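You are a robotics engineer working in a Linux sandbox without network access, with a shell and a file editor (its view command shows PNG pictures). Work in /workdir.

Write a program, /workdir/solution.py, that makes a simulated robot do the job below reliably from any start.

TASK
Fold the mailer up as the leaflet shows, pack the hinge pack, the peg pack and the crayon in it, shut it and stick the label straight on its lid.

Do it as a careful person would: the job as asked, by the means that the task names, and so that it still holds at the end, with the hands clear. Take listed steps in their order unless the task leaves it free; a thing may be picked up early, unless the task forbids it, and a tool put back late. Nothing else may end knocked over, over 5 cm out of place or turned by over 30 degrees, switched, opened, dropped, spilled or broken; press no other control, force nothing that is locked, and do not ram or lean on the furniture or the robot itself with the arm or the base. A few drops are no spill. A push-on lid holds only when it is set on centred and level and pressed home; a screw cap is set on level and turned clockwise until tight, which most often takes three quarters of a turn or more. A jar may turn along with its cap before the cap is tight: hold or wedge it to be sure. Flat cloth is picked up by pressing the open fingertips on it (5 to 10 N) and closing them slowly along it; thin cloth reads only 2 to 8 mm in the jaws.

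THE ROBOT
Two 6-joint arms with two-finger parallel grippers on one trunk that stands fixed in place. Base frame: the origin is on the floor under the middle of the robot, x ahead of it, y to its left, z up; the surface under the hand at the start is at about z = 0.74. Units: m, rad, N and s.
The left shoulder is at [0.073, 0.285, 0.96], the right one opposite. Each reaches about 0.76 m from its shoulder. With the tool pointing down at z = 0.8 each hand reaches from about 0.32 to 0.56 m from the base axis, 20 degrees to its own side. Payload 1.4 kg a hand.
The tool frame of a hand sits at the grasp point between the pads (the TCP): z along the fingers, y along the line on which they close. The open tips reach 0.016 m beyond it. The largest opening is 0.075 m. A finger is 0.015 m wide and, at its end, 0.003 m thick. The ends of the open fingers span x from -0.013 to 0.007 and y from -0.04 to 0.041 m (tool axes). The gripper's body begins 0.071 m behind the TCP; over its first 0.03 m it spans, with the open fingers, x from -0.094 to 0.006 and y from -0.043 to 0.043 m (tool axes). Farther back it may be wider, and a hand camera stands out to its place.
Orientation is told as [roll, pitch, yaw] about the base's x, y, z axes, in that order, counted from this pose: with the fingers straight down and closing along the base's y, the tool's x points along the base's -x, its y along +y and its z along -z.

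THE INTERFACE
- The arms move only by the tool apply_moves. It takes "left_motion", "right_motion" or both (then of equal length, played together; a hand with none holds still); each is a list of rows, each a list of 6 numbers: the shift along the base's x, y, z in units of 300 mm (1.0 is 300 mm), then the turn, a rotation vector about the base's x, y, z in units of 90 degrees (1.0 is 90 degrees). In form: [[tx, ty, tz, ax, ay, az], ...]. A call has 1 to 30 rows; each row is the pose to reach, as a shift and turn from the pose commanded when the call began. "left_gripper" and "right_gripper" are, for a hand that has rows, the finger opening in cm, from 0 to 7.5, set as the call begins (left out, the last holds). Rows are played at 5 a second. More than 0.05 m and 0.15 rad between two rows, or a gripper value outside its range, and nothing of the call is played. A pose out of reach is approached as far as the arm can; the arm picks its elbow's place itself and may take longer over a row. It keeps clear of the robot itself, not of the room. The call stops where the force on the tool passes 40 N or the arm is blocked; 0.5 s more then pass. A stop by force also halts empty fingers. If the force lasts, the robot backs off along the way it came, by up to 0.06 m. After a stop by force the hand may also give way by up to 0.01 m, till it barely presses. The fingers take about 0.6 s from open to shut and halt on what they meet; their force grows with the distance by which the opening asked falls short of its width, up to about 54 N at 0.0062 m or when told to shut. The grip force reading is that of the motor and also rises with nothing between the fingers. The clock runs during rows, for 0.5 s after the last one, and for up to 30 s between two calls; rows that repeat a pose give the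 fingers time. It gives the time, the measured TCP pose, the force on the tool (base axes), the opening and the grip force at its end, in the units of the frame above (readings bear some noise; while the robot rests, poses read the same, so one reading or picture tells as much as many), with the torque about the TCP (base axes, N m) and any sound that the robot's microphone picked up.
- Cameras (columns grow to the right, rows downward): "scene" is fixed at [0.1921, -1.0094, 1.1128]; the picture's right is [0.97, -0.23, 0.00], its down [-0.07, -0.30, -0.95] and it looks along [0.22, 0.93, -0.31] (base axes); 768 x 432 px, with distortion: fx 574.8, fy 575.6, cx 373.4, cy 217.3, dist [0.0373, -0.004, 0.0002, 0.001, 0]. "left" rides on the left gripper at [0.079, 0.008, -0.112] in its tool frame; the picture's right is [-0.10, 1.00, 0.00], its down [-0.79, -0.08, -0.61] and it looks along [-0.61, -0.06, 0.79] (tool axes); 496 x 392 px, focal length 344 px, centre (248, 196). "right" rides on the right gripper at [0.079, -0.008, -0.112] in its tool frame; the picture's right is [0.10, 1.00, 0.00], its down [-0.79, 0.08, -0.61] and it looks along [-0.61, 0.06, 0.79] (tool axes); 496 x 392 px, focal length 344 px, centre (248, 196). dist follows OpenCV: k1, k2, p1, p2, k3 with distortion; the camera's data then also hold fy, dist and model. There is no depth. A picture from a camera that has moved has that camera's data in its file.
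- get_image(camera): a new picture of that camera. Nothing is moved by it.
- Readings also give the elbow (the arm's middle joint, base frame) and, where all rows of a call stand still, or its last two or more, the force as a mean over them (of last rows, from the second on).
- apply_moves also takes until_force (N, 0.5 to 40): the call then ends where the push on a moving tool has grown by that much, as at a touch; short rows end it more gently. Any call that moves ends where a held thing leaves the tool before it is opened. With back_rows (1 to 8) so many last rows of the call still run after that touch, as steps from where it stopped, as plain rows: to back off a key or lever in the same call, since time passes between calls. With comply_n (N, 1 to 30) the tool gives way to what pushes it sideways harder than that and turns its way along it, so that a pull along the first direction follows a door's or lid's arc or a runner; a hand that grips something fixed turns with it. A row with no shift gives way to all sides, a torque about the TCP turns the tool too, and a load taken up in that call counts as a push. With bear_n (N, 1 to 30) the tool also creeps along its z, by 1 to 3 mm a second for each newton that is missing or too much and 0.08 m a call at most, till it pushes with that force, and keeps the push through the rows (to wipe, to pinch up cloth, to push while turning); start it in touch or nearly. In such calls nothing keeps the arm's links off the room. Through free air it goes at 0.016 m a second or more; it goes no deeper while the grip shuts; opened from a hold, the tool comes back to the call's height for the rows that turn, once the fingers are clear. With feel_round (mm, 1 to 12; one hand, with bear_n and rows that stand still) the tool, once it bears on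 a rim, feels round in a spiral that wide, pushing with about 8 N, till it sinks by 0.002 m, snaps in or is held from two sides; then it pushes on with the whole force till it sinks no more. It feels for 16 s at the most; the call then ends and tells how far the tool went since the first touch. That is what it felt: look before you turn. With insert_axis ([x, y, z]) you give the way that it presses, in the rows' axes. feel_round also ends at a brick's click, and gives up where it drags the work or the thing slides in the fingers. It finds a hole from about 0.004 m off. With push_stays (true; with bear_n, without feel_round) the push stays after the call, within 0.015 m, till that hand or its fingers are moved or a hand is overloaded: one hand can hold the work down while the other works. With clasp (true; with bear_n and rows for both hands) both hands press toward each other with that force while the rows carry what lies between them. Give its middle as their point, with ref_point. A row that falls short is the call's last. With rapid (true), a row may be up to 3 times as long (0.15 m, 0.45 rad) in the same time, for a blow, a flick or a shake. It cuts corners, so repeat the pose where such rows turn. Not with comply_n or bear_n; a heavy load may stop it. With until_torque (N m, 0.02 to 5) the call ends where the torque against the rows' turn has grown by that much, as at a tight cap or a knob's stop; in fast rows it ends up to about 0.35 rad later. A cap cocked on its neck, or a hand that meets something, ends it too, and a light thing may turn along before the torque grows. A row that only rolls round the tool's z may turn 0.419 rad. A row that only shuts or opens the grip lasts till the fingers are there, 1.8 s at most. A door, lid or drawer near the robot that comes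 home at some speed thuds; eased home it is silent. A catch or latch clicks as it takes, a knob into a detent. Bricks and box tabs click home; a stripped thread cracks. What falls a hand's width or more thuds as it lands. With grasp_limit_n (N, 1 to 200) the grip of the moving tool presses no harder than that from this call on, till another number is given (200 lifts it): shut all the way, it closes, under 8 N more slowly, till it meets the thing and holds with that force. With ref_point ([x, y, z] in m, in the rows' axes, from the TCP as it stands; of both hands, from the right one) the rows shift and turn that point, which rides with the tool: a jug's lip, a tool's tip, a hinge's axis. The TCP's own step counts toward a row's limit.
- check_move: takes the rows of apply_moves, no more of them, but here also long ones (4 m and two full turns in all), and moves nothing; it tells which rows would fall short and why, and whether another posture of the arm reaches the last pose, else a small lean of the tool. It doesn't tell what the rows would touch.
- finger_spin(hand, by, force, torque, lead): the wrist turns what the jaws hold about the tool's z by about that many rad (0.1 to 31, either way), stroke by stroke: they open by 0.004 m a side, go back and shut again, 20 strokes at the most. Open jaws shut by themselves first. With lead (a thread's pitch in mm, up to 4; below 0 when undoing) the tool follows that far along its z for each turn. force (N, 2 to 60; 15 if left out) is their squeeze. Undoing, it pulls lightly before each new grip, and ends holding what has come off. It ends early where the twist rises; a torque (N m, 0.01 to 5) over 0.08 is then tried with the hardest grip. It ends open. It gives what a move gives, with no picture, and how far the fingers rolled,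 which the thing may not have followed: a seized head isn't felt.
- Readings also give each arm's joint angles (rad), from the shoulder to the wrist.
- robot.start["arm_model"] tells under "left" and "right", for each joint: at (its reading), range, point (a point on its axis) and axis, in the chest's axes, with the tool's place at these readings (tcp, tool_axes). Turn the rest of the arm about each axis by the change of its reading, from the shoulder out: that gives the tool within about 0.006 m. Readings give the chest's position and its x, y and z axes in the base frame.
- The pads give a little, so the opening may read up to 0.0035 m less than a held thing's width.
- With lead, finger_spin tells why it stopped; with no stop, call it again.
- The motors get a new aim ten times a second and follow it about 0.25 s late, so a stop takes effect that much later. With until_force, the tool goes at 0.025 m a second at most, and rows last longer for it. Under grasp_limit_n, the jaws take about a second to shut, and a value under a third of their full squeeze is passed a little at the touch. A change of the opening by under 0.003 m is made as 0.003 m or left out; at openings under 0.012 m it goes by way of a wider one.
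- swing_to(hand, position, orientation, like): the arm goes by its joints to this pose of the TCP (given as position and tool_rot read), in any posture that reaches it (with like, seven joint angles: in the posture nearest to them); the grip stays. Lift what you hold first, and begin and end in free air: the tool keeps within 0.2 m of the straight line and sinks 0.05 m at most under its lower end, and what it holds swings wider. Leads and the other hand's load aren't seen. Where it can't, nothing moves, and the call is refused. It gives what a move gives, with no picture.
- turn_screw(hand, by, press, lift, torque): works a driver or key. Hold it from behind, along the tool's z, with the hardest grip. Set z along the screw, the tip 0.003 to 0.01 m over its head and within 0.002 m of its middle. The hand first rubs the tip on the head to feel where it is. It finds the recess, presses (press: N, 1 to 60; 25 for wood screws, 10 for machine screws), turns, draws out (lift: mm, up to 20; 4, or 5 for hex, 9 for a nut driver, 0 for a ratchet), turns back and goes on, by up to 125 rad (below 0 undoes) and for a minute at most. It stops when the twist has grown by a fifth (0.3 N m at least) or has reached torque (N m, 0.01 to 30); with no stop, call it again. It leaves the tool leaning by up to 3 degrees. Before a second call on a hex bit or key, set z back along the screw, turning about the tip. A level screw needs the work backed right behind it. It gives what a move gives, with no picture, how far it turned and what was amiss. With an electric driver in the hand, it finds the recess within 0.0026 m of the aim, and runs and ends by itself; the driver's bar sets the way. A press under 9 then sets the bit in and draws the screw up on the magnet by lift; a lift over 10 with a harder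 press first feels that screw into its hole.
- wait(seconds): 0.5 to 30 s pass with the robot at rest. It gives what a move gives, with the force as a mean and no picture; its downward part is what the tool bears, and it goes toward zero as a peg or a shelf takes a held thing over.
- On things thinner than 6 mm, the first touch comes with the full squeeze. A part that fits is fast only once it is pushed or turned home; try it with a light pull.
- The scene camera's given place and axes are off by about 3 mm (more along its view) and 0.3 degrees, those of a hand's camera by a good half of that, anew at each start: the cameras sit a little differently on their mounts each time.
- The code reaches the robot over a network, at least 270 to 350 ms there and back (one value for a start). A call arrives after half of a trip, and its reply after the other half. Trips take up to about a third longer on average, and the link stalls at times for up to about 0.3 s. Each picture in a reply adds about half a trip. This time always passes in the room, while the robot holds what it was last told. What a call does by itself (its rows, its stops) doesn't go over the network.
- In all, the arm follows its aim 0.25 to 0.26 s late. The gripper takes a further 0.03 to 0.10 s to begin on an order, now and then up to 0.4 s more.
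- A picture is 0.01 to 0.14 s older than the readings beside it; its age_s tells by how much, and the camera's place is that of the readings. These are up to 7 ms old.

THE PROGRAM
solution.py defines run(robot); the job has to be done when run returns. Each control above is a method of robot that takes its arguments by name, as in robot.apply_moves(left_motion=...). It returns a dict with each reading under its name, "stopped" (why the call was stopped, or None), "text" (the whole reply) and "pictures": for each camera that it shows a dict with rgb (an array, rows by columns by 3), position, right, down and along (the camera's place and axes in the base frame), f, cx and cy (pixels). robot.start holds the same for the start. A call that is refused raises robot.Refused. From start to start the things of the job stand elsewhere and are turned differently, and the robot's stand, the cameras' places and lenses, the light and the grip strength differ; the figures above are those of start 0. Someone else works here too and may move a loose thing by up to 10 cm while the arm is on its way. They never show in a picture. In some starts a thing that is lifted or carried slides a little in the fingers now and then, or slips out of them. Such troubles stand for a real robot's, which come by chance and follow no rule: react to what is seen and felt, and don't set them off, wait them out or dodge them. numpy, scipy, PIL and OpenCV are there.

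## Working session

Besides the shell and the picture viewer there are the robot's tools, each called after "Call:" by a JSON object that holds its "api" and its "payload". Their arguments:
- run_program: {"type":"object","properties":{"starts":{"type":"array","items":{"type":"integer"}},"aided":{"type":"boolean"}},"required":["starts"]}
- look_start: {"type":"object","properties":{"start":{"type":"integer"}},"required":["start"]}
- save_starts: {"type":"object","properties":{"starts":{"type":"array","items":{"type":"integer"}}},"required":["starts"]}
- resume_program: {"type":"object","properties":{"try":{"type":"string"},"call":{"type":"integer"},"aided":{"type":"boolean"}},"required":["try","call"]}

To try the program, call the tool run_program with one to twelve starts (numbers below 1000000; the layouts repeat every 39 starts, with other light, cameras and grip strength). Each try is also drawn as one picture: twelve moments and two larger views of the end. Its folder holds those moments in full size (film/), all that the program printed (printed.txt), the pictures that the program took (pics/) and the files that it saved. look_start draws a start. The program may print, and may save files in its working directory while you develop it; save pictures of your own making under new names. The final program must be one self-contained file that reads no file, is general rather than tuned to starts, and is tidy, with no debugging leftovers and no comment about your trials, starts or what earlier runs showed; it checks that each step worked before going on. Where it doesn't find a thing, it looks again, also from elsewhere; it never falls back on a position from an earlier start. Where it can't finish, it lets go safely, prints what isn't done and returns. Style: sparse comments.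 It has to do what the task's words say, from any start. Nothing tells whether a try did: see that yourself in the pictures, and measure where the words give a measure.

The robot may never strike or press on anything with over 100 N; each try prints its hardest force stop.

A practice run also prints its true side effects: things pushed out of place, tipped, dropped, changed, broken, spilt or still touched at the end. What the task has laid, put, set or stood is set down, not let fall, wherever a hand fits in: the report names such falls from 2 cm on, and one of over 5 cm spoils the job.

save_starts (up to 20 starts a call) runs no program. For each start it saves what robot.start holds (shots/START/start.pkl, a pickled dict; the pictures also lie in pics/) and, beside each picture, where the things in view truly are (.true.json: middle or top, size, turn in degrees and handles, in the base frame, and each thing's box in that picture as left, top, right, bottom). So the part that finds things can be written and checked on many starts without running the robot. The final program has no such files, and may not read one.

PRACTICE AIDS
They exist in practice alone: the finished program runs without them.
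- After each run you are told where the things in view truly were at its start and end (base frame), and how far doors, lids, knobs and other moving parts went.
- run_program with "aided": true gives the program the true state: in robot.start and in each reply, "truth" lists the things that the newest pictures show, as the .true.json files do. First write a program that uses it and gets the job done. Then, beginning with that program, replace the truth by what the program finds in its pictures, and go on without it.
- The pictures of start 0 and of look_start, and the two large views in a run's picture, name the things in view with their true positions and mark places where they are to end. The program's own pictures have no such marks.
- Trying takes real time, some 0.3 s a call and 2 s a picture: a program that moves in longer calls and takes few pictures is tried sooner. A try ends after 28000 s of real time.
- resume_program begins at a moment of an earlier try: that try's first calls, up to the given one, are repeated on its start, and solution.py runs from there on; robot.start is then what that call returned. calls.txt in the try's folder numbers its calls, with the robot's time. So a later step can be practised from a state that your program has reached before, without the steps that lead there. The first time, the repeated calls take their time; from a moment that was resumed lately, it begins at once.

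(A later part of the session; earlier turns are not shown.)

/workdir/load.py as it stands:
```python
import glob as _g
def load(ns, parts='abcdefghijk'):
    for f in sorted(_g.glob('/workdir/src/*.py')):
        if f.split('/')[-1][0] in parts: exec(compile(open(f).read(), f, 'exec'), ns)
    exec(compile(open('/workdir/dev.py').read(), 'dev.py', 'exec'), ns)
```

```bash
cd /workdir && ls && wc -l src/*.py dev.py vis.py && cat src/a_base.py src/b_model.py
```

```text
__pycache__
crop.py
dev.py
devlib.py
dr
dry.py
exp.py
fitk.py
kin.py
lag.py
lg
load.py
mont.py
pics
rect.py
res.txt
runs
search.py
shots
show.py
solution.py
src
start0
v
vis.py
  226 src/a_base.py
   55 src/b_model.py
  230 src/c_look.py
   74 src/ca_things.py
   70 src/cb_track.py
   62 src/d_job.py
  220 src/f_fold.py
  104 src/h_shut.py
  169 dev.py
   32 vis.py
 1242 total
"""Folds a roll-end mailer, packs it, shuts it and labels it. Lengths are in mm, angles in degrees."""
import re

import cv2
import numpy as np
from scipy import ndimage
from scipy.optimize import least_squares
from scipy.spatial.transform import Rotation

HANDS = ('left', 'right')
HAND = {-1: 'left', 1: 'right'}
EX, EY, EZ = np.eye(3)
TOOL_DOWN = np.diag([-1., 1., -1.])
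JOINTS = [0, 1, 3, 4, 5, 6]
JOINT_STIFFNESS = np.array([68., 72., 80., 14., 15., 9.]) * 1e3
MAX_BEND = .215
TABLE = 740.
TIP = np.array([2., 0., 16.])


class Trouble(Exception):
    """A step could not be done."""


def vec(*a):
    return np.array(a, float)


def unit(v):
    v = np.asarray(v, float)
    return v / np.linalg.norm(v)


def sin(a):
    return np.sin(np.radians(a))


def cos(a):
    return np.cos(np.radians(a))


def wrap(a, period=360):
    return (a + period / 2) % period - period / 2


def expm(v):
    return cv2.Rodrigues(np.asarray(v, float))[0]


def logm(R):
    return Rotation.from_matrix(R).as_rotvec()


def turn(axis, degrees):
    return expm(unit(axis) * np.radians(degrees))


def tool_axes(lean, camera):
    """Tool axes for a hand that rises from its tips along `lean`, with its camera toward `camera`."""
    z = -unit(lean)
    x = unit(camera - np.dot(camera, z) * z)
    return np.column_stack([x, np.cross(z, x), z])


def placed(spot):
    """(R, t) of a thing that lies on the table at (x, y, yaw)."""
    return turn(EZ, spot[2]), vec(spot[0], spot[1], TABLE)


def shifted(pose, error):
    """A pose after a small shift and turn along its own axes."""
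    p, R = pose
    return p + R @ error[:3], R @ expm(error[3:])


class Arm:
    """Kinematics, compliance, errors and latest readings of one arm."""

    def __init__(self, model, chest):
        self.zero = np.array(model['at'])[JOINTS]
        self.limits = np.array(model['range'])[JOINTS]
        self.points = np.array(model['point'])[JOINTS] * 1e3 + chest
        self.axes = np.array([unit(model['axis'][j]) for j in JOINTS])
        self.tcp = np.array(model['tcp']) * 1e3 + chest
        self.tool = Rotation.from_matrix(np.array(model['tool_axes']).T).as_matrix()
        self.offset, self.sag, self.stand, self.mount = np.zeros((4, 6))

    def chain(self, q):
        R, t, points, axes = np.eye(3), np.zeros(3), [], []
        for point, axis, angle in zip(self.points, self.axes, q - self.zero):
            points.append(R @ point + t)
            axes.append(R @ axis)
            Q = expm(axis * angle)
            t = t + R @ (point - Q @ point)
            R = R @ Q
        return R @ self.tcp + t, R @ self.tool, np.array(points), np.array(axes)

    def forward(self, q):
        p, R, points, axes = self.chain(q)
        return p, R, np.vstack([np.cross(axes, p - points).T, axes.T])

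    def true(self, pose, q):
        """Where something on the hand really is, if it is read at `pose` with joint angles q."""
        p0, R0, points, axes = self.chain(q)
        masses = ((1, 1.2, points[1:3].mean(0)), (2, 1., points[2:4].mean(0)), (3, .5, points[4]),
                  (5, 1., p0 + R0 @ (-44, 0, -120)))
        weight = sum(mass * (np.arange(6) <= link) * (np.cross(EZ, centre - points) * axes).sum(1)
                     for link, mass, centre in masses) * 9.81e-3
        p1, R1, _, _ = self.chain(q + self.offset + self.sag * weight)
        Q, tilt = R1 @ R0.T, expm(self.stand[3:])
        return points[0] + self.stand[:3] + tilt @ (p1 + Q @ (pose[0] - p0) - points[0]), tilt @ Q @ pose[1]

    def order(self, pose):
        """The command that really brings the hand to `pose`."""
        q, _ = self.inverse(*pose)
        p, R = pose
        for _ in range(2):
            p1, R1 = self.true((p, R), q - self.offset)
            p, R = p + pose[0] - p1, pose[1] @ R1.T @ R
        return p, R

    def inverse(self, p, R):
        """Joint angles for a pose, and how far (rad) they stay inside their limits; below 0 if out of reach."""
        q = vec(np.arctan2(p[1] - self.points[0, 1], p[0] - self.points[0, 0]), .4, 1.5, 1., 1.57, 0.)
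        scale = vec(1, 1, 1, 200, 200, 200)
        for _ in range(40):
            p1, R1, J = self.forward(q)
            error = np.r_[p - p1, logm(R @ R1.T)] * scale
            if error @ error < .01:
                return q, (np.array([q - self.offset - self.limits[:, 0], self.limits[:, 1] - q + self.offset])).min()
            J = J * scale[:, None]
            step = J.T @ np.linalg.solve(J @ J.T + 10 * np.eye(6), error)
            q = q + step * min(1, .4 / abs(step).max())
        return q, -1.

    def slack(self, *poses):
        """Least room (degrees) left to the joints at these poses, with a little reach to spare."""
        spare = [(p + 12 * unit(p - self.points[1]), R) for p, R in poses]
        return np.degrees(min(self.inverse(p, R)[1] for p, R in spare))

    def loaded(self, p, R, force, point):
        """The command under which the soft arm rests at (p, R) while it pushes with `force` at `point`."""
        q, _ = self.inverse(p, R)
        p0, R0, J = self.forward(q)
        bend = J.T @ np.r_[force, np.cross(point - p, force)] / JOINT_STIFFNESS
        p1, R1, _ = self.forward(q + bend * min(1, MAX_BEND / max(abs(bend).max(), 1e-9)))
        return p + p1 - p0, R1 @ R0.T @ R

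    def halt(self):
        """After a stop the robot takes the measured pose for its command."""
        self.sent, self.aim = self.reading, (self.p, self.R)

    @property
    def tip(self):
        return self.p + self.R @ TIP


class Rig:
    """Absolute moves on top of the robot's relative rows."""

    def __init__(self, robot):
        self.robot = robot
        chest = np.array(robot.start['chest position']) * 1e3
        self.arm = {h: Arm(robot.start['arm_model'][h], chest) for h in HANDS}
        self.read(robot.start)
        for arm in self.arm.values():
            arm.halt()

    def read(self, reply):
        self.reply = reply
        for h, arm in self.arm.items():
            arm.reading = (np.array(reply[h + '_position']) * 1e3,
                           Rotation.from_euler('xyz', reply[h + '_tool_rot']).as_matrix() @ TOOL_DOWN)
            arm.q = np.array(reply[h + '_joint angles'])[JOINTS]
            arm.p, arm.R = arm.true(arm.reading, arm.q)
            arm.force = np.array(reply[h + '_force'])
            arm.torque = np.array(reply[h + '_wrist_torque']) * 1e3
            arm.width = reply[h + '_gripper_width'] * 1e3

    def move(self, paths, step=40., spin=7.5, rest=0, grip=None, retries=2, **options):
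        """Plays one list of poses per hand, in step with each other. Returns False if the move fell short."""
        paths = {h: p if isinstance(p, list) else [p] for h, p in paths.items()}
        for h, opening in (grip or {}).items():
            paths.setdefault(h, [self.arm[h].aim])
            options[h + '_gripper'] = float(opening) / 10
        rows = {h: [self.arm[h].aim] for h in paths}
        for i in range(max(map(len, paths.values()))):
            legs = {}
            for h, path in paths.items():
                (p0, R0), (p1, R1) = rows[h][-1], path[min(i, len(path) - 1)]
                legs[h] = (p0, R0, p1 - p0, logm(R1 @ R0.T))
            n = int(max(max(np.linalg.norm(d) / step, np.degrees(np.linalg.norm(w)) / spin)
                        for _, _, d, w in legs.values()) - 1e-3) + 1
            for h, (p0, R0, d, w) in legs.items():
                rows[h] += [(p0 + d * k / n, expm(w * k / n) @ R0) for k in range(1, n + 1)]
        rows = {h: r[1:] + r[-1:] * rest for h, r in rows.items()}
        self.heard = ''
        for first in range(0, len(next(iter(rows.values()))), 30):
            call = dict(options)
            for h in rows:
                arm, part = self.arm[h], rows[h][first:first + 30]
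                (p0, R0), orders = arm.sent, [arm.order(pose) for pose in part]
                call[h + '_motion'] = [np.r_[(p - p0) / 300, logm(R @ R0.T) / (np.pi / 2)].tolist() for p, R in orders]
                arm.aim, arm.sent = part[-1], orders[-1]
            self.read(self.robot.apply_moves(**call))
            self.heard += self.reply.get('heard', '')
            if self.reply['stopped']:
                row = re.search(r'row (\d+)', self.reply['stopped'])
                done = first + (int(row[1]) - 1 if row else 0)
                rest_of = {h: rows[h][done:] if h in rows else [arm.aim] for h, arm in self.arm.items()}
                for arm in self.arm.values():
                    arm.halt()
                if not retries:
                    return False
                heard = self.heard
                arrived = self.move(rest_of, step, spin, retries=retries - 1, **options)
                self.heard += heard
                return arrived
            if any('out of reach' in key for key in self.reply):
                for h in rows:
                    self.arm[h].halt()
                return False
        return True

    def wait(self, seconds):
        self.read(self.robot.wait(seconds=seconds))


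# The blank lies in the box frame: origin on the table under the middle of the base, x to the right, y toward the lid.
CARD = 3.
BASE_X, BASE_Y = 98.3, 54.1
WALL = 57.4
EAR_X, EAR = 94.9, 49.1
TOP_X, INNER_X, EDGE_X = 156.4, 163.1, 219.5
LID_X, LID_Y, TUCK_Y, END_Y = 87., 112.1, 216.8, 268.


def rectangle(x0, x1, y0, y1):
    return [(x0, y0), (x1, y0), (x1, y1), (x0, y1)]


def make_panels():
    """name -> (parent, point on the crease, axis about which it folds up, outline)"""
    def both(half):
        return half + [(-x, y) for x, y in half[::-1]]

    panels = {
        'base': (None, (0, 0), EX, rectangle(-BASE_X, BASE_X, -BASE_Y, BASE_Y)),
        'front': ('base', (0, -BASE_Y), -EX, rectangle(-EAR_X, EAR_X, -BASE_Y - WALL, -BASE_Y)),
        'back': ('base', (0, BASE_Y), EX, rectangle(-EAR_X, EAR_X, BASE_Y, LID_Y)),
        'lid': ('back', (0, LID_Y), EX, rectangle(-LID_X, LID_X, LID_Y, TUCK_Y)),
        'tuck': ('lid', (0, TUCK_Y), EX, both([(82, TUCK_Y), (82, 248), (76, 262), (62, END_Y)])),
    }
    for s in (-1, 1):
        def side(parent, x, outline):
            return parent, (s * x, 0), -s * EY, [(s * u, v) for u, v in outline]
        ear = [(EAR_X, 57), (141, 57.5), (144, 60), (144, 94), (120, 108), (EAR_X, 110)]
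        panels['outer', s] = side('base', BASE_X, rectangle(BASE_X, TOP_X, -55.5, 55.5))
        panels['top', s] = side(('outer', s), TOP_X, rectangle(TOP_X, INNER_X, -52, 52))
        panels['inner', s] = side(('top', s), INNER_X, [(INNER_X, -52), (EDGE_X, -49), (EDGE_X, 49), (INNER_X, 52)])
        panels['front ear', s] = side('front', EAR_X, [(x, -y) for x, y in ear])
        panels['back ear', s] = side('back', EAR_X, ear)
        panels['wing', s] = side('lid', LID_X, [(LID_X, 114), (110, 122), (125, 140), (135.5, 160), (135.5, 192),
                                                (LID_X, 208)])
    return panels


PANELS = make_panels()
OUTLINES = [outline for _, _, _, outline in PANELS.values()]
SLOTS = [rectangle(sx * 89.4, sx * 93.8, sy * 17, sy * 40) for sx in (-1, 1) for sy in (-1, 1)]


def fold(angles):
    """name -> (R, t): what carries each panel from the flat blank to its folded place."""
    placed = {None: (np.eye(3), np.zeros(3))}
    for name, (parent, (x, y), axis, _) in PANELS.items():
        R, t = placed[parent]
        Q, pivot = turn(axis, angles.get(name, 0.)), vec(x, y, CARD / 2)
        placed[name] = (R @ Q, t + R @ (pivot - Q @ pivot))
    del placed[None]
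    return placed
```

```bash
cd /workdir && cat src/c_look.py src/ca_things.py src/cb_track.py
```

```text
# A grid on the table, and the turns of the blank that are tried on it.
CELL, YAWS = 5., np.arange(-180, 180, 5.)
GROUND = np.dstack(np.meshgrid(np.arange(0, 950, CELL), np.arange(-700, 700, CELL), TABLE, indexing='ij'))


def stamp(outlines, yaw=0., reach=70):
    """Outlines drawn in cells of the grid about their origin."""
    image = np.zeros((2 * reach + 1, 2 * reach + 1), np.uint8)
    for outline in outlines:
        corners = np.array(outline) @ turn(EZ, yaw)[:2, :2].T / CELL + reach
        cv2.fillPoly(image, [np.round(corners[:, ::-1] * 16).astype(np.int32)], 1, shift=4)
    return image.astype(np.float32)


def overlap(layer, shape):
    return cv2.filter2D(layer.astype(np.float32), -1, shape, borderType=cv2.BORDER_CONSTANT)


def spot_of(index):
    """(x, y, yaw) of an index into (yaw, x, y)."""
    return np.r_[GROUND[index[1], index[2], :2], YAWS[index[0]]]


def best(scores):
    return np.unravel_index(scores.argmax(), scores.shape)


def blur(image, sigma):
    return cv2.GaussianBlur(image, (0, 0), sigma)


def blur_within(image, mask, sigma):
    """Blurs an image of several channels without letting in what lies outside the mask."""
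    return blur(image * mask[..., None], sigma) / (blur(mask, sigma)[..., None] + 1e-4)


class View:
    """A picture and the camera's place."""

    def __init__(self, picture, camera, q=None):
        self.rgb, self.camera, self.q = np.ascontiguousarray(picture['rgb']), camera, q
        axes = Rotation.from_matrix(np.array([picture[k] for k in ('right', 'down', 'along')]).T).as_matrix()
        self.place, self.axes = self.reading = np.array(picture['position']) * 1e3, axes
        self.f = vec(picture['f'], picture.get('fy', picture['f']))
        self.centre = vec(picture['cx'], picture['cy']) - .5
        if 'dist' in picture:
            K = np.array([[self.f[0], 0, self.centre[0]], [0, self.f[1], self.centre[1]], [0, 0, 1]])
            self.rgb = cv2.undistort(self.rgb, K, np.array(picture['dist']))
        r, g, b = np.log(self.rgb.astype(np.float32) + 4).transpose(2, 0, 1)
        self.light, self.red, self.yellow = (r + g + b) / 3, r - g, g - b
        self.pink = self.red - .3 * self.yellow
        self.brown = self.brown_part()
        self.tensors = {}

    def colours(self, card, sigma=1.):
        """Lightness, red and yellow, counted from those of the card."""
        return [blur(layer, sigma) - zero for layer, zero in zip((self.light, self.red, self.yellow), card)]

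    def mask_robot(self, card):
        """Marks as clear what is not dark grey, as the hands are."""
        light, red, yellow = self.colours(card, 1.5)
        dark = (light < -.55) & (red + yellow < -.2) | (light < -1.7)
        dark = cv2.morphologyEx(dark.astype(np.uint8), cv2.MORPH_OPEN, np.ones((3 if self.camera == 'scene' else 7,) * 2))
        self.clear = cv2.erode(1 - dark, np.ones((7, 7)), borderValue=0).astype(np.float32)

    def brown_part(self):
        """Where the picture shows wood or card."""
        light, red, yellow = (blur(c, 1.) for c in (self.light, self.red, self.yellow))
        brown = (red > .03) & (red < .5) & (yellow > .13) & (yellow < .75) & (light > 3.9)
        brown = cv2.morphologyEx(brown.astype(np.uint8), cv2.MORPH_OPEN, np.ones((5, 5)))
        brown = cv2.morphologyEx(brown, cv2.MORPH_CLOSE, np.ones((7, 7)))
        return cv2.erode(brown, np.ones((5, 5)), borderValue=0).astype(np.float32)

    def pixels(self, points):
        q = (points - self.place) @ self.axes
        return q[..., :2] / np.maximum(q[..., 2:], 1e-3) * self.f + self.centre

    def at_height(self, pixels, z):
        rays = np.concatenate([(pixels - self.centre) / self.f, np.ones_like(pixels[..., :1])], -1) @ self.axes.T
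        return self.place + rays * (z - self.place[2]) / np.minimum(rays[..., 2:], -1e-3)

    def sample(self, image, points):
        uv = np.clip(self.pixels(points), -9, 2000).astype(np.float32)
        return cv2.remap(image, uv, None, cv2.INTER_LINEAR)

    def edges(self, points, tangents, width):
        """How strongly the picture shows an edge along each tangent, and that tangent's length in pixels."""
        if width not in self.tensors:
            layers = blur(np.dstack([self.light, 2 * self.yellow, 4 * self.pink]), .9)
            dy, dx = np.gradient(layers, axis=(0, 1))
            self.tensors[width] = blur(np.dstack([(dx * dx).sum(2), (dx * dy).sum(2), (dy * dy).sum(2)]), width)
        way = self.pixels(points + tangents) - self.pixels(points)
        length = np.linalg.norm(way, axis=-1) + 1e-6
        u, v = np.moveaxis(way, -1, 0) / length
        xx, xy, yy = np.moveaxis(self.sample(self.tensors[width], points), -1, 0)
        across = np.maximum(xx * v * v - 2 * xy * u * v + yy * u * u, 0)
        return np.log1p(np.maximum(np.sqrt(across) - np.sqrt(np.maximum(xx + yy - across, 0)), 0) / .012), length


class Blank:
    """The looks of the flat blank on a grid in its own frame, to find it in pictures."""
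    CELL, CORNER = 1.5, vec(-255, -145)

    def __init__(self):
        x, y = np.meshgrid(np.arange(340), np.arange(298))
        self.grid = np.dstack([x * self.CELL + self.CORNER[0], y * self.CELL + self.CORNER[1], x * 0 + CARD])
        self.card = self.drawn(OUTLINES)
        self.card *= 1 - self.drawn([[(9.5 * cos(a), 9.5 * sin(a) - BASE_Y - WALL) for a in range(0, 360, 20)]])
        self.creases = self.drawn(self.crease(*panel) for panel in PANELS.values() if panel[0]) * self.card
        self.slots = self.drawn(SLOTS)
        self.shapes = [stamp(OUTLINES, yaw) for yaw in YAWS]

    @staticmethod
    def crease(parent, point, axis, outline):
        along = (np.array(outline) - point) @ axis[:2]
        return [point + a * axis[:2] + b * axis[1::-1] for a, b in
                ((along.min(), -3), (along.max(), -3), (along.max(), 3), (along.min(), 3))]

    def drawn(self, outlines):
        rows, columns = self.grid.shape[:2]
        fine = np.zeros((rows * 6, columns * 6), np.uint8)
        for outline in outlines:
            cv2.fillPoly(fine, [np.round((np.array(outline) - self.CORNER) / self.CELL * 6 + 2.5).astype(np.int32)], 255)
        return cv2.resize(fine, (columns, rows), interpolation=cv2.INTER_AREA).astype(np.float32) / 255

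    def match(self, view):
        """How well the view agrees with the blank at each (yaw, x, y) of the table's grid."""
        seen = view.sample(np.dstack([blur(view.pink, 1), view.brown]), GROUND + CARD * EZ)
        mask = (seen[..., 1] > .99).astype(np.float32)
        detail = np.clip(blur_within(seen, mask, 1.2) - blur_within(seen, mask, 5), -.02, .02)[..., 0] * mask
        scores = []
        for shape in self.shapes:
            shape = blur(shape, 1.2) - blur(shape, 5)
            scores.append(overlap(detail, shape) / np.sqrt(overlap(mask, shape ** 2) + 30))
        return np.array(scores)

    def align(self, view, R, t, sway=(15, 4), scales=(10, 6, 3.5, 2, 1.3)):
        """Moves the view's camera till it sees the blank at (R, t). Returns the fit (0 to 1) and the information
        matrix of the camera's shift and turn."""
        layers = np.dstack([view.pink * 25, view.light * 6, view.brown])
        points, prior = self.grid @ R.T + t, np.diag(np.repeat(1 / vec(sway[0], np.radians(sway[1])) ** 2, 3))
        rays = self.grid - R.T @ (view.place - t)

        def sunk(layer, depth):
            cells = (self.grid[..., :2] - rays[..., :2] * depth / rays[..., 2:] - self.CORNER) / self.CELL
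            return cv2.remap(layer, cells.astype(np.float32), None, cv2.INTER_LINEAR)

        solid = self.card - self.slots
        looks = np.dstack([self.card, sunk(self.creases, .8), self.slots, np.maximum(sunk(solid, CARD) - solid, 0)])
        moved, fit, information = np.zeros(6), 0., prior
        for scale in np.repeat(scales, 3):
            seen = view.sample(layers, points)
            mask = (seen[..., 2] > .99).astype(np.float32)
            both = np.dstack([seen[..., :2], looks])
            both = blur_within(both, mask, scale / self.CELL) - blur_within(both, mask, (3 * scale + 4) / self.CELL)
            stride = int(max(1, scale / 2))
            rows, columns = np.nonzero(((mask > 0) & (blur(self.card, 10) > .03))[::stride, ::stride])
            at = rows * stride, columns * stride
            if len(rows) * stride ** 2 < 4000:
                return 0., prior
            gains = np.linalg.lstsq(both[at][:, 2:], both[at][:, :2], rcond=None)[0]
            model = both[..., 2:] @ gains
            miss = model[at] - both[at][:, :2]
            dy, dx = (g[at] / self.CELL for g in np.gradient(model, axis=(0, 1)))
            ray = points[at] - view.place
            slope = dx[..., None] * R[:, 0] + dy[..., None] * R[:, 1]
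            slope = slope - R[:, 2] * (slope @ ray[..., None]) / (ray @ R[:, 2])[:, None, None]
            J = -np.concatenate([slope, np.cross(ray[:, None], slope)], -1)
            spread = 1.5 * np.median(abs(miss), 0) + 1e-6
            weight = 1 / (spread ** 2 + (miss / 3) ** 2) * (stride * self.CELL / (6 * scale)) ** 2
            J, miss, weight = J.reshape(-1, 6), miss.ravel(), weight.ravel()
            information = J.T @ (J * weight[:, None])
            step = np.linalg.solve(information + prior, J.T @ (weight * miss) - prior @ moved)
            view.place, view.axes, moved = view.place + step[:3], expm(step[3:]) @ view.axes, moved + step
            fit = np.corrcoef(model[at].sum(1) - 2 * model[at][:, 1], both[at][:, 0] - both[at][:, 1])[0, 1]
        return fit, information


class Calibration:
    """Fits the arms' errors, the cameras' mounts and the blank's places to all sights of the flat blank."""
    ARM_MEAN = np.radians([[0] * 6, (0, .07, .05, .4, .5, 0), [0] * 6, [0] * 6])
    ARM_SPREAD = np.array([np.radians((1.5, 1.5, 1.5, 3, 3, 3)), np.radians((0, .04, .04, .3, .4, 0)),
                           (1, 1, 1, .002, .002, .002), (2, 2, 2.5, .004, .004, .004)])
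    SCENE_SPREAD = vec(10, 4, 8, .006, .006, .006)
    NOISE = np.diag(vec(.7, .7, .7, .003, .003, .003) ** 2)

    def __init__(self, rig):
        self.rig, self.sights, self.blanks = rig, [], []
        self.errors = np.zeros(54)
        self.adopt(self.errors)

    def adopt(self, errors):
        for arm, part in zip(self.rig.arm.values(), errors[:48].reshape(2, 4, 6)):
            arm.offset, arm.sag, arm.stand, arm.mount = self.ARM_MEAN + self.ARM_SPREAD * part
        self.scene = self.SCENE_SPREAD * errors[48:54]

    def camera(self, view):
        if view.camera == 'scene':
            return shifted(view.reading, self.scene)
        arm = self.rig.arm[view.camera]
        return shifted(arm.true(view.reading, view.q), arm.mount)

    def add(self, view, information):
        """Notes a view that has been aligned with the blank at its latest place."""
        R, t = placed(self.blanks[-1])
        M = np.kron(np.eye(2), R)
        weight = np.linalg.inv(M.T @ np.linalg.inv(information + 1e-9 * np.eye(6)) @ M + self.NOISE)
        self.sights.append((view, len(self.blanks) - 1, R.T @ (view.place - t), R.T @ view.axes,
                            np.linalg.cholesky((weight + weight.T) / 2).T))

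    def fit(self):
        first = np.ravel(self.blanks)

        def misses(x):
            self.adopt(x)
            blanks, rows = [placed(b) for b in (first + x[54:] * 30).reshape(-1, 3)], [x]
            for view, index, place, axes, weight in self.sights:
                (R, t), (p, A) = blanks[index], self.camera(view)
                miss = weight @ np.r_[R.T @ (p - t) - place, logm(R.T @ A @ axes.T)]
                rows.append(miss / (1 + miss @ miss / 25) ** .25)
            return np.concatenate(rows)

        x = least_squares(misses, np.r_[self.errors, first * 0], max_nfev=6).x
        self.errors, self.blanks = x[:54], list((first + x[54:] * 30).reshape(-1, 3))
        self.adopt(x)
        self.rig.read(self.rig.reply)
        for arm in self.rig.arm.values():
            arm.aim = arm.true(arm.sent, arm.q)


SIZES = {'hinge pack': vec(75, 45, 20), 'peg pack': vec(55, 35, 18), 'crayon': vec(80, 19, 19)}
SLEEVE = vec(51, 18, 19)
LABEL, FEEDER = vec(90, 60, 0), vec(120, 120, 75)
CORNERS = np.array([(x, y, z) for x in (-.5, .5) for y in (-.5, .5) for z in (0, 1)])


def along(outline, spacing):
    """Evenly spread points on a closed outline, and the step to each one's successor."""
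    points, steps = [], []
    for a, b in zip(np.array(outline, float), np.roll(outline, -1, 0)):
        n = max(1, round(np.linalg.norm(b - a) / spacing))
        points += [a + (b - a) * (k + .5) / n for k in range(n)]
        steps += [(b - a) / n] * n
    return np.array(points), np.array(steps)


def blobs(mask, least=60):
    labels, count = ndimage.label(mask)
    for k in np.nonzero(np.bincount(labels.ravel())[1:] >= least)[0]:
        yield np.argwhere(labels == k + 1)[:, ::-1].astype(float)


def fit_block(view, blob, size, floor):
    """The (x, y, yaw) at which a block's silhouette fits the blob best, and by how many mm it misses."""
    ways = np.column_stack([cos(np.arange(0, 360, 15)), sin(np.arange(0, 360, 15))])
    reach, yaws = (blob @ ways.T).max(0) + .5, np.arange(0, 180, 1.)
    blocks = np.array([CORNERS * size @ turn(EZ, yaw).T for yaw in yaws])
    middle, height = blob.mean(0), TABLE + floor + size[2] / 2
    for _ in range(3):
        centre = view.at_height(middle, height)
        miss = reach - (view.pixels(centre + blocks - EZ * size[2] / 2) @ ways.T).max(1)
        shift = 2 * miss @ ways / len(ways)
        miss = miss - shift @ ways.T
        miss = np.sqrt(((miss - np.clip(miss.mean(1, keepdims=True), -1.2, 1.2)) ** 2).mean(1))
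        middle = middle + shift[miss.argmin()]
    scale = (centre - view.place) @ view.axes[:, 2] / view.f[0]
    return np.r_[view.at_height(middle, height)[:2], yaws[miss.argmin()]], miss.min() * scale


def find_item(view, card, name, floor=0.):
    """Sightings of an item, as (miss, spot, size as it lies)."""
    light, red, yellow = view.colours(card, .8)
    masks = {'hinge pack': [(yellow < limit) & (red < -.15) for limit in (-.45, -.6)],
             'peg pack': [(red < -.42) & (yellow > -.3)],
             'crayon': [(red > .17) & (yellow > limit) for limit in (-.05, .25)]}[name]
    found = []
    for mask in masks:
        for blob in blobs(cv2.morphologyEx(mask.astype(np.uint8), cv2.MORPH_CLOSE, np.ones((3, 3)))):
            if blob.min() < 2 or (blob.max(0) > np.array(light.shape[::-1]) - 3).any():
                continue
            for doubt, order in enumerate(([0, 1, 2], [0, 2, 1], [1, 2, 0])[:1 if name == 'crayon' else 3]):
                spot, miss = fit_block(view, blob, (SLEEVE if name == 'crayon' else SIZES[name])[order], floor)
                found.append((miss + .5 * doubt, spot, SIZES[name][order]))
    return found


def find_label(view, card, height):
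    """Sightings of the label, as (miss, spot); the yaw points to the blue band."""
    light, red, yellow = view.colours(card, .7)
    blue = (yellow < -.62) & (red < -.3) & (light > -.9)
    found = []
    for least in (-.25, .05):
        white = (yellow < -.17) & (light > least)
        mask = cv2.morphologyEx((white | blue).astype(np.uint8), cv2.MORPH_CLOSE, np.ones((3, 3)))
        for blob in blobs(cv2.morphologyEx(ndimage.binary_fill_holes(mask).astype(np.uint8), cv2.MORPH_OPEN, np.ones((7, 7))), 500):
            band = blob[blue[tuple(blob.astype(int).T[::-1])]]
            if .04 < len(band) / len(blob) < .3:
                spot, miss = fit_block(view, blob, LABEL, height)
                way = view.at_height(band.mean(0), TABLE + height)[:2] - spot[:2]
                spot[2] += 180 * (way @ (cos(spot[2]), sin(spot[2])) < 0)
                found.append((miss, spot))
    return found


class Wireframe:
    """The edges of the mailer's panels, to find its place and fold angles in pictures."""
    CORNER = vec(-230, -120)

    def __init__(self):
        self.names = list(PANELS)
        self.owner = np.zeros((400, 460), np.uint8)
        for k, (_, _, _, outline) in enumerate(PANELS.values()):
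            cv2.fillPoly(self.owner, [np.round((np.array(outline) - self.CORNER) * 8).astype(np.int32)], k + 1, shift=3)
        rows = []
        for k, (_, _, _, outline) in enumerate(PANELS.values()):
            for point, step in zip(*along(outline, 5)):
                across = 2 * unit(step[::-1] * (1, -1))
                # On a crease, two panels meet and the later one is that which folds.
                pair = self.panel_at(point + np.array([across, -across]))
                rows += [(k, pair.max() if pair.min() >= 0 else -1, *point, z, *step, 0) for z in (0, CARD)]
        for slot in SLOTS:
            rows += [(0, -1, *point, CARD, *step, 0) for point, step in zip(*along(slot, 5))]
        rows = np.array(rows)
        (self.panel, self.crease), self.points, self.steps = rows[:, :2].T.astype(int), rows[:, 2:5], rows[:, 5:]

    def panel_at(self, points):
        x, y = np.moveaxis(np.round(np.clip(points[..., :2] - self.CORNER, 0, (459, 399))).astype(int), -1, 0)
        return self.owner[y, x].astype(int) - 1

    def visible(self, angles, eye):
        """The edge points that an eye sees, and their steps, in the box frame."""
        Rs, ts = map(np.array, zip(*fold(angles).values()))
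        keep = np.array([abs(angles.get(name, 0)) > 25 for name in self.names] + [True])[self.crease]
        panel = self.panel[keep]
        points = np.einsum('nij,nj->ni', Rs[panel], self.points[keep]) + ts[panel]
        steps = np.einsum('nij,nj->ni', Rs[panel], self.steps[keep])
        near, far = np.einsum('ki,kij->kj', eye - ts, Rs)[:, None], (points - ts[:, None]) @ Rs
        share = (CARD / 2 - near[..., 2:]) / (far - near + 1e-9)[..., 2:]
        hit = self.panel_at(near + (far - near) * share) == np.arange(len(Rs))[:, None]
        seen = ~(hit & (share[..., 0] > 0) & (share[..., 0] < 1)).any(0)
        return points[seen], steps[seen]

    def scores(self, views, spots, angles, width):
        """How well the views agree with the mailer at each of these spots, which lie near each other."""
        R, t = placed(np.mean(spots, 0))
        Rs, ts = map(np.array, zip(*map(placed, spots)))
        total = 0
        for view in views:
            points, steps = self.visible(angles, R.T @ (view.place - t))
            points, steps = points @ Rs.transpose(0, 2, 1) + ts[:, None], steps @ Rs.transpose(0, 2, 1)
            strength, length = view.edges(points, steps, width)
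            total = total + ((strength - .55) * np.minimum(length, 6) * view.sample(view.clear, points)).sum(1) / 6
        return total

    def place(self, views, spot, angles, sway):
        """The best (x, y, yaw) within `sway` mm of `spot`."""
        found = spot
        while True:
            cube = np.array(np.meshgrid(*[np.arange(-3, 4)] * 3)).reshape(3, -1).T
            spots = found + cube * sway / 3 * vec(1, 1, .4)
            found = spots[self.scores(views, spots, angles, 4. if sway > 12 else 2. if sway > 4 else .7).argmax()]
            sway *= .4
            if sway < .9:
                return found

    def angle(self, views, spot, angles, name, low, high):
        """The best fold angle of one panel between two bounds."""
        def score(a, width):
            return self.scores(views, [spot], {**angles, name: a}, width)[0]

        rough = max(np.arange(low, high + .1, 3), key=lambda a: score(a, 2.))
        return max(rough + np.arange(-3, 3.1, .75), key=lambda a: score(a, .7))
```

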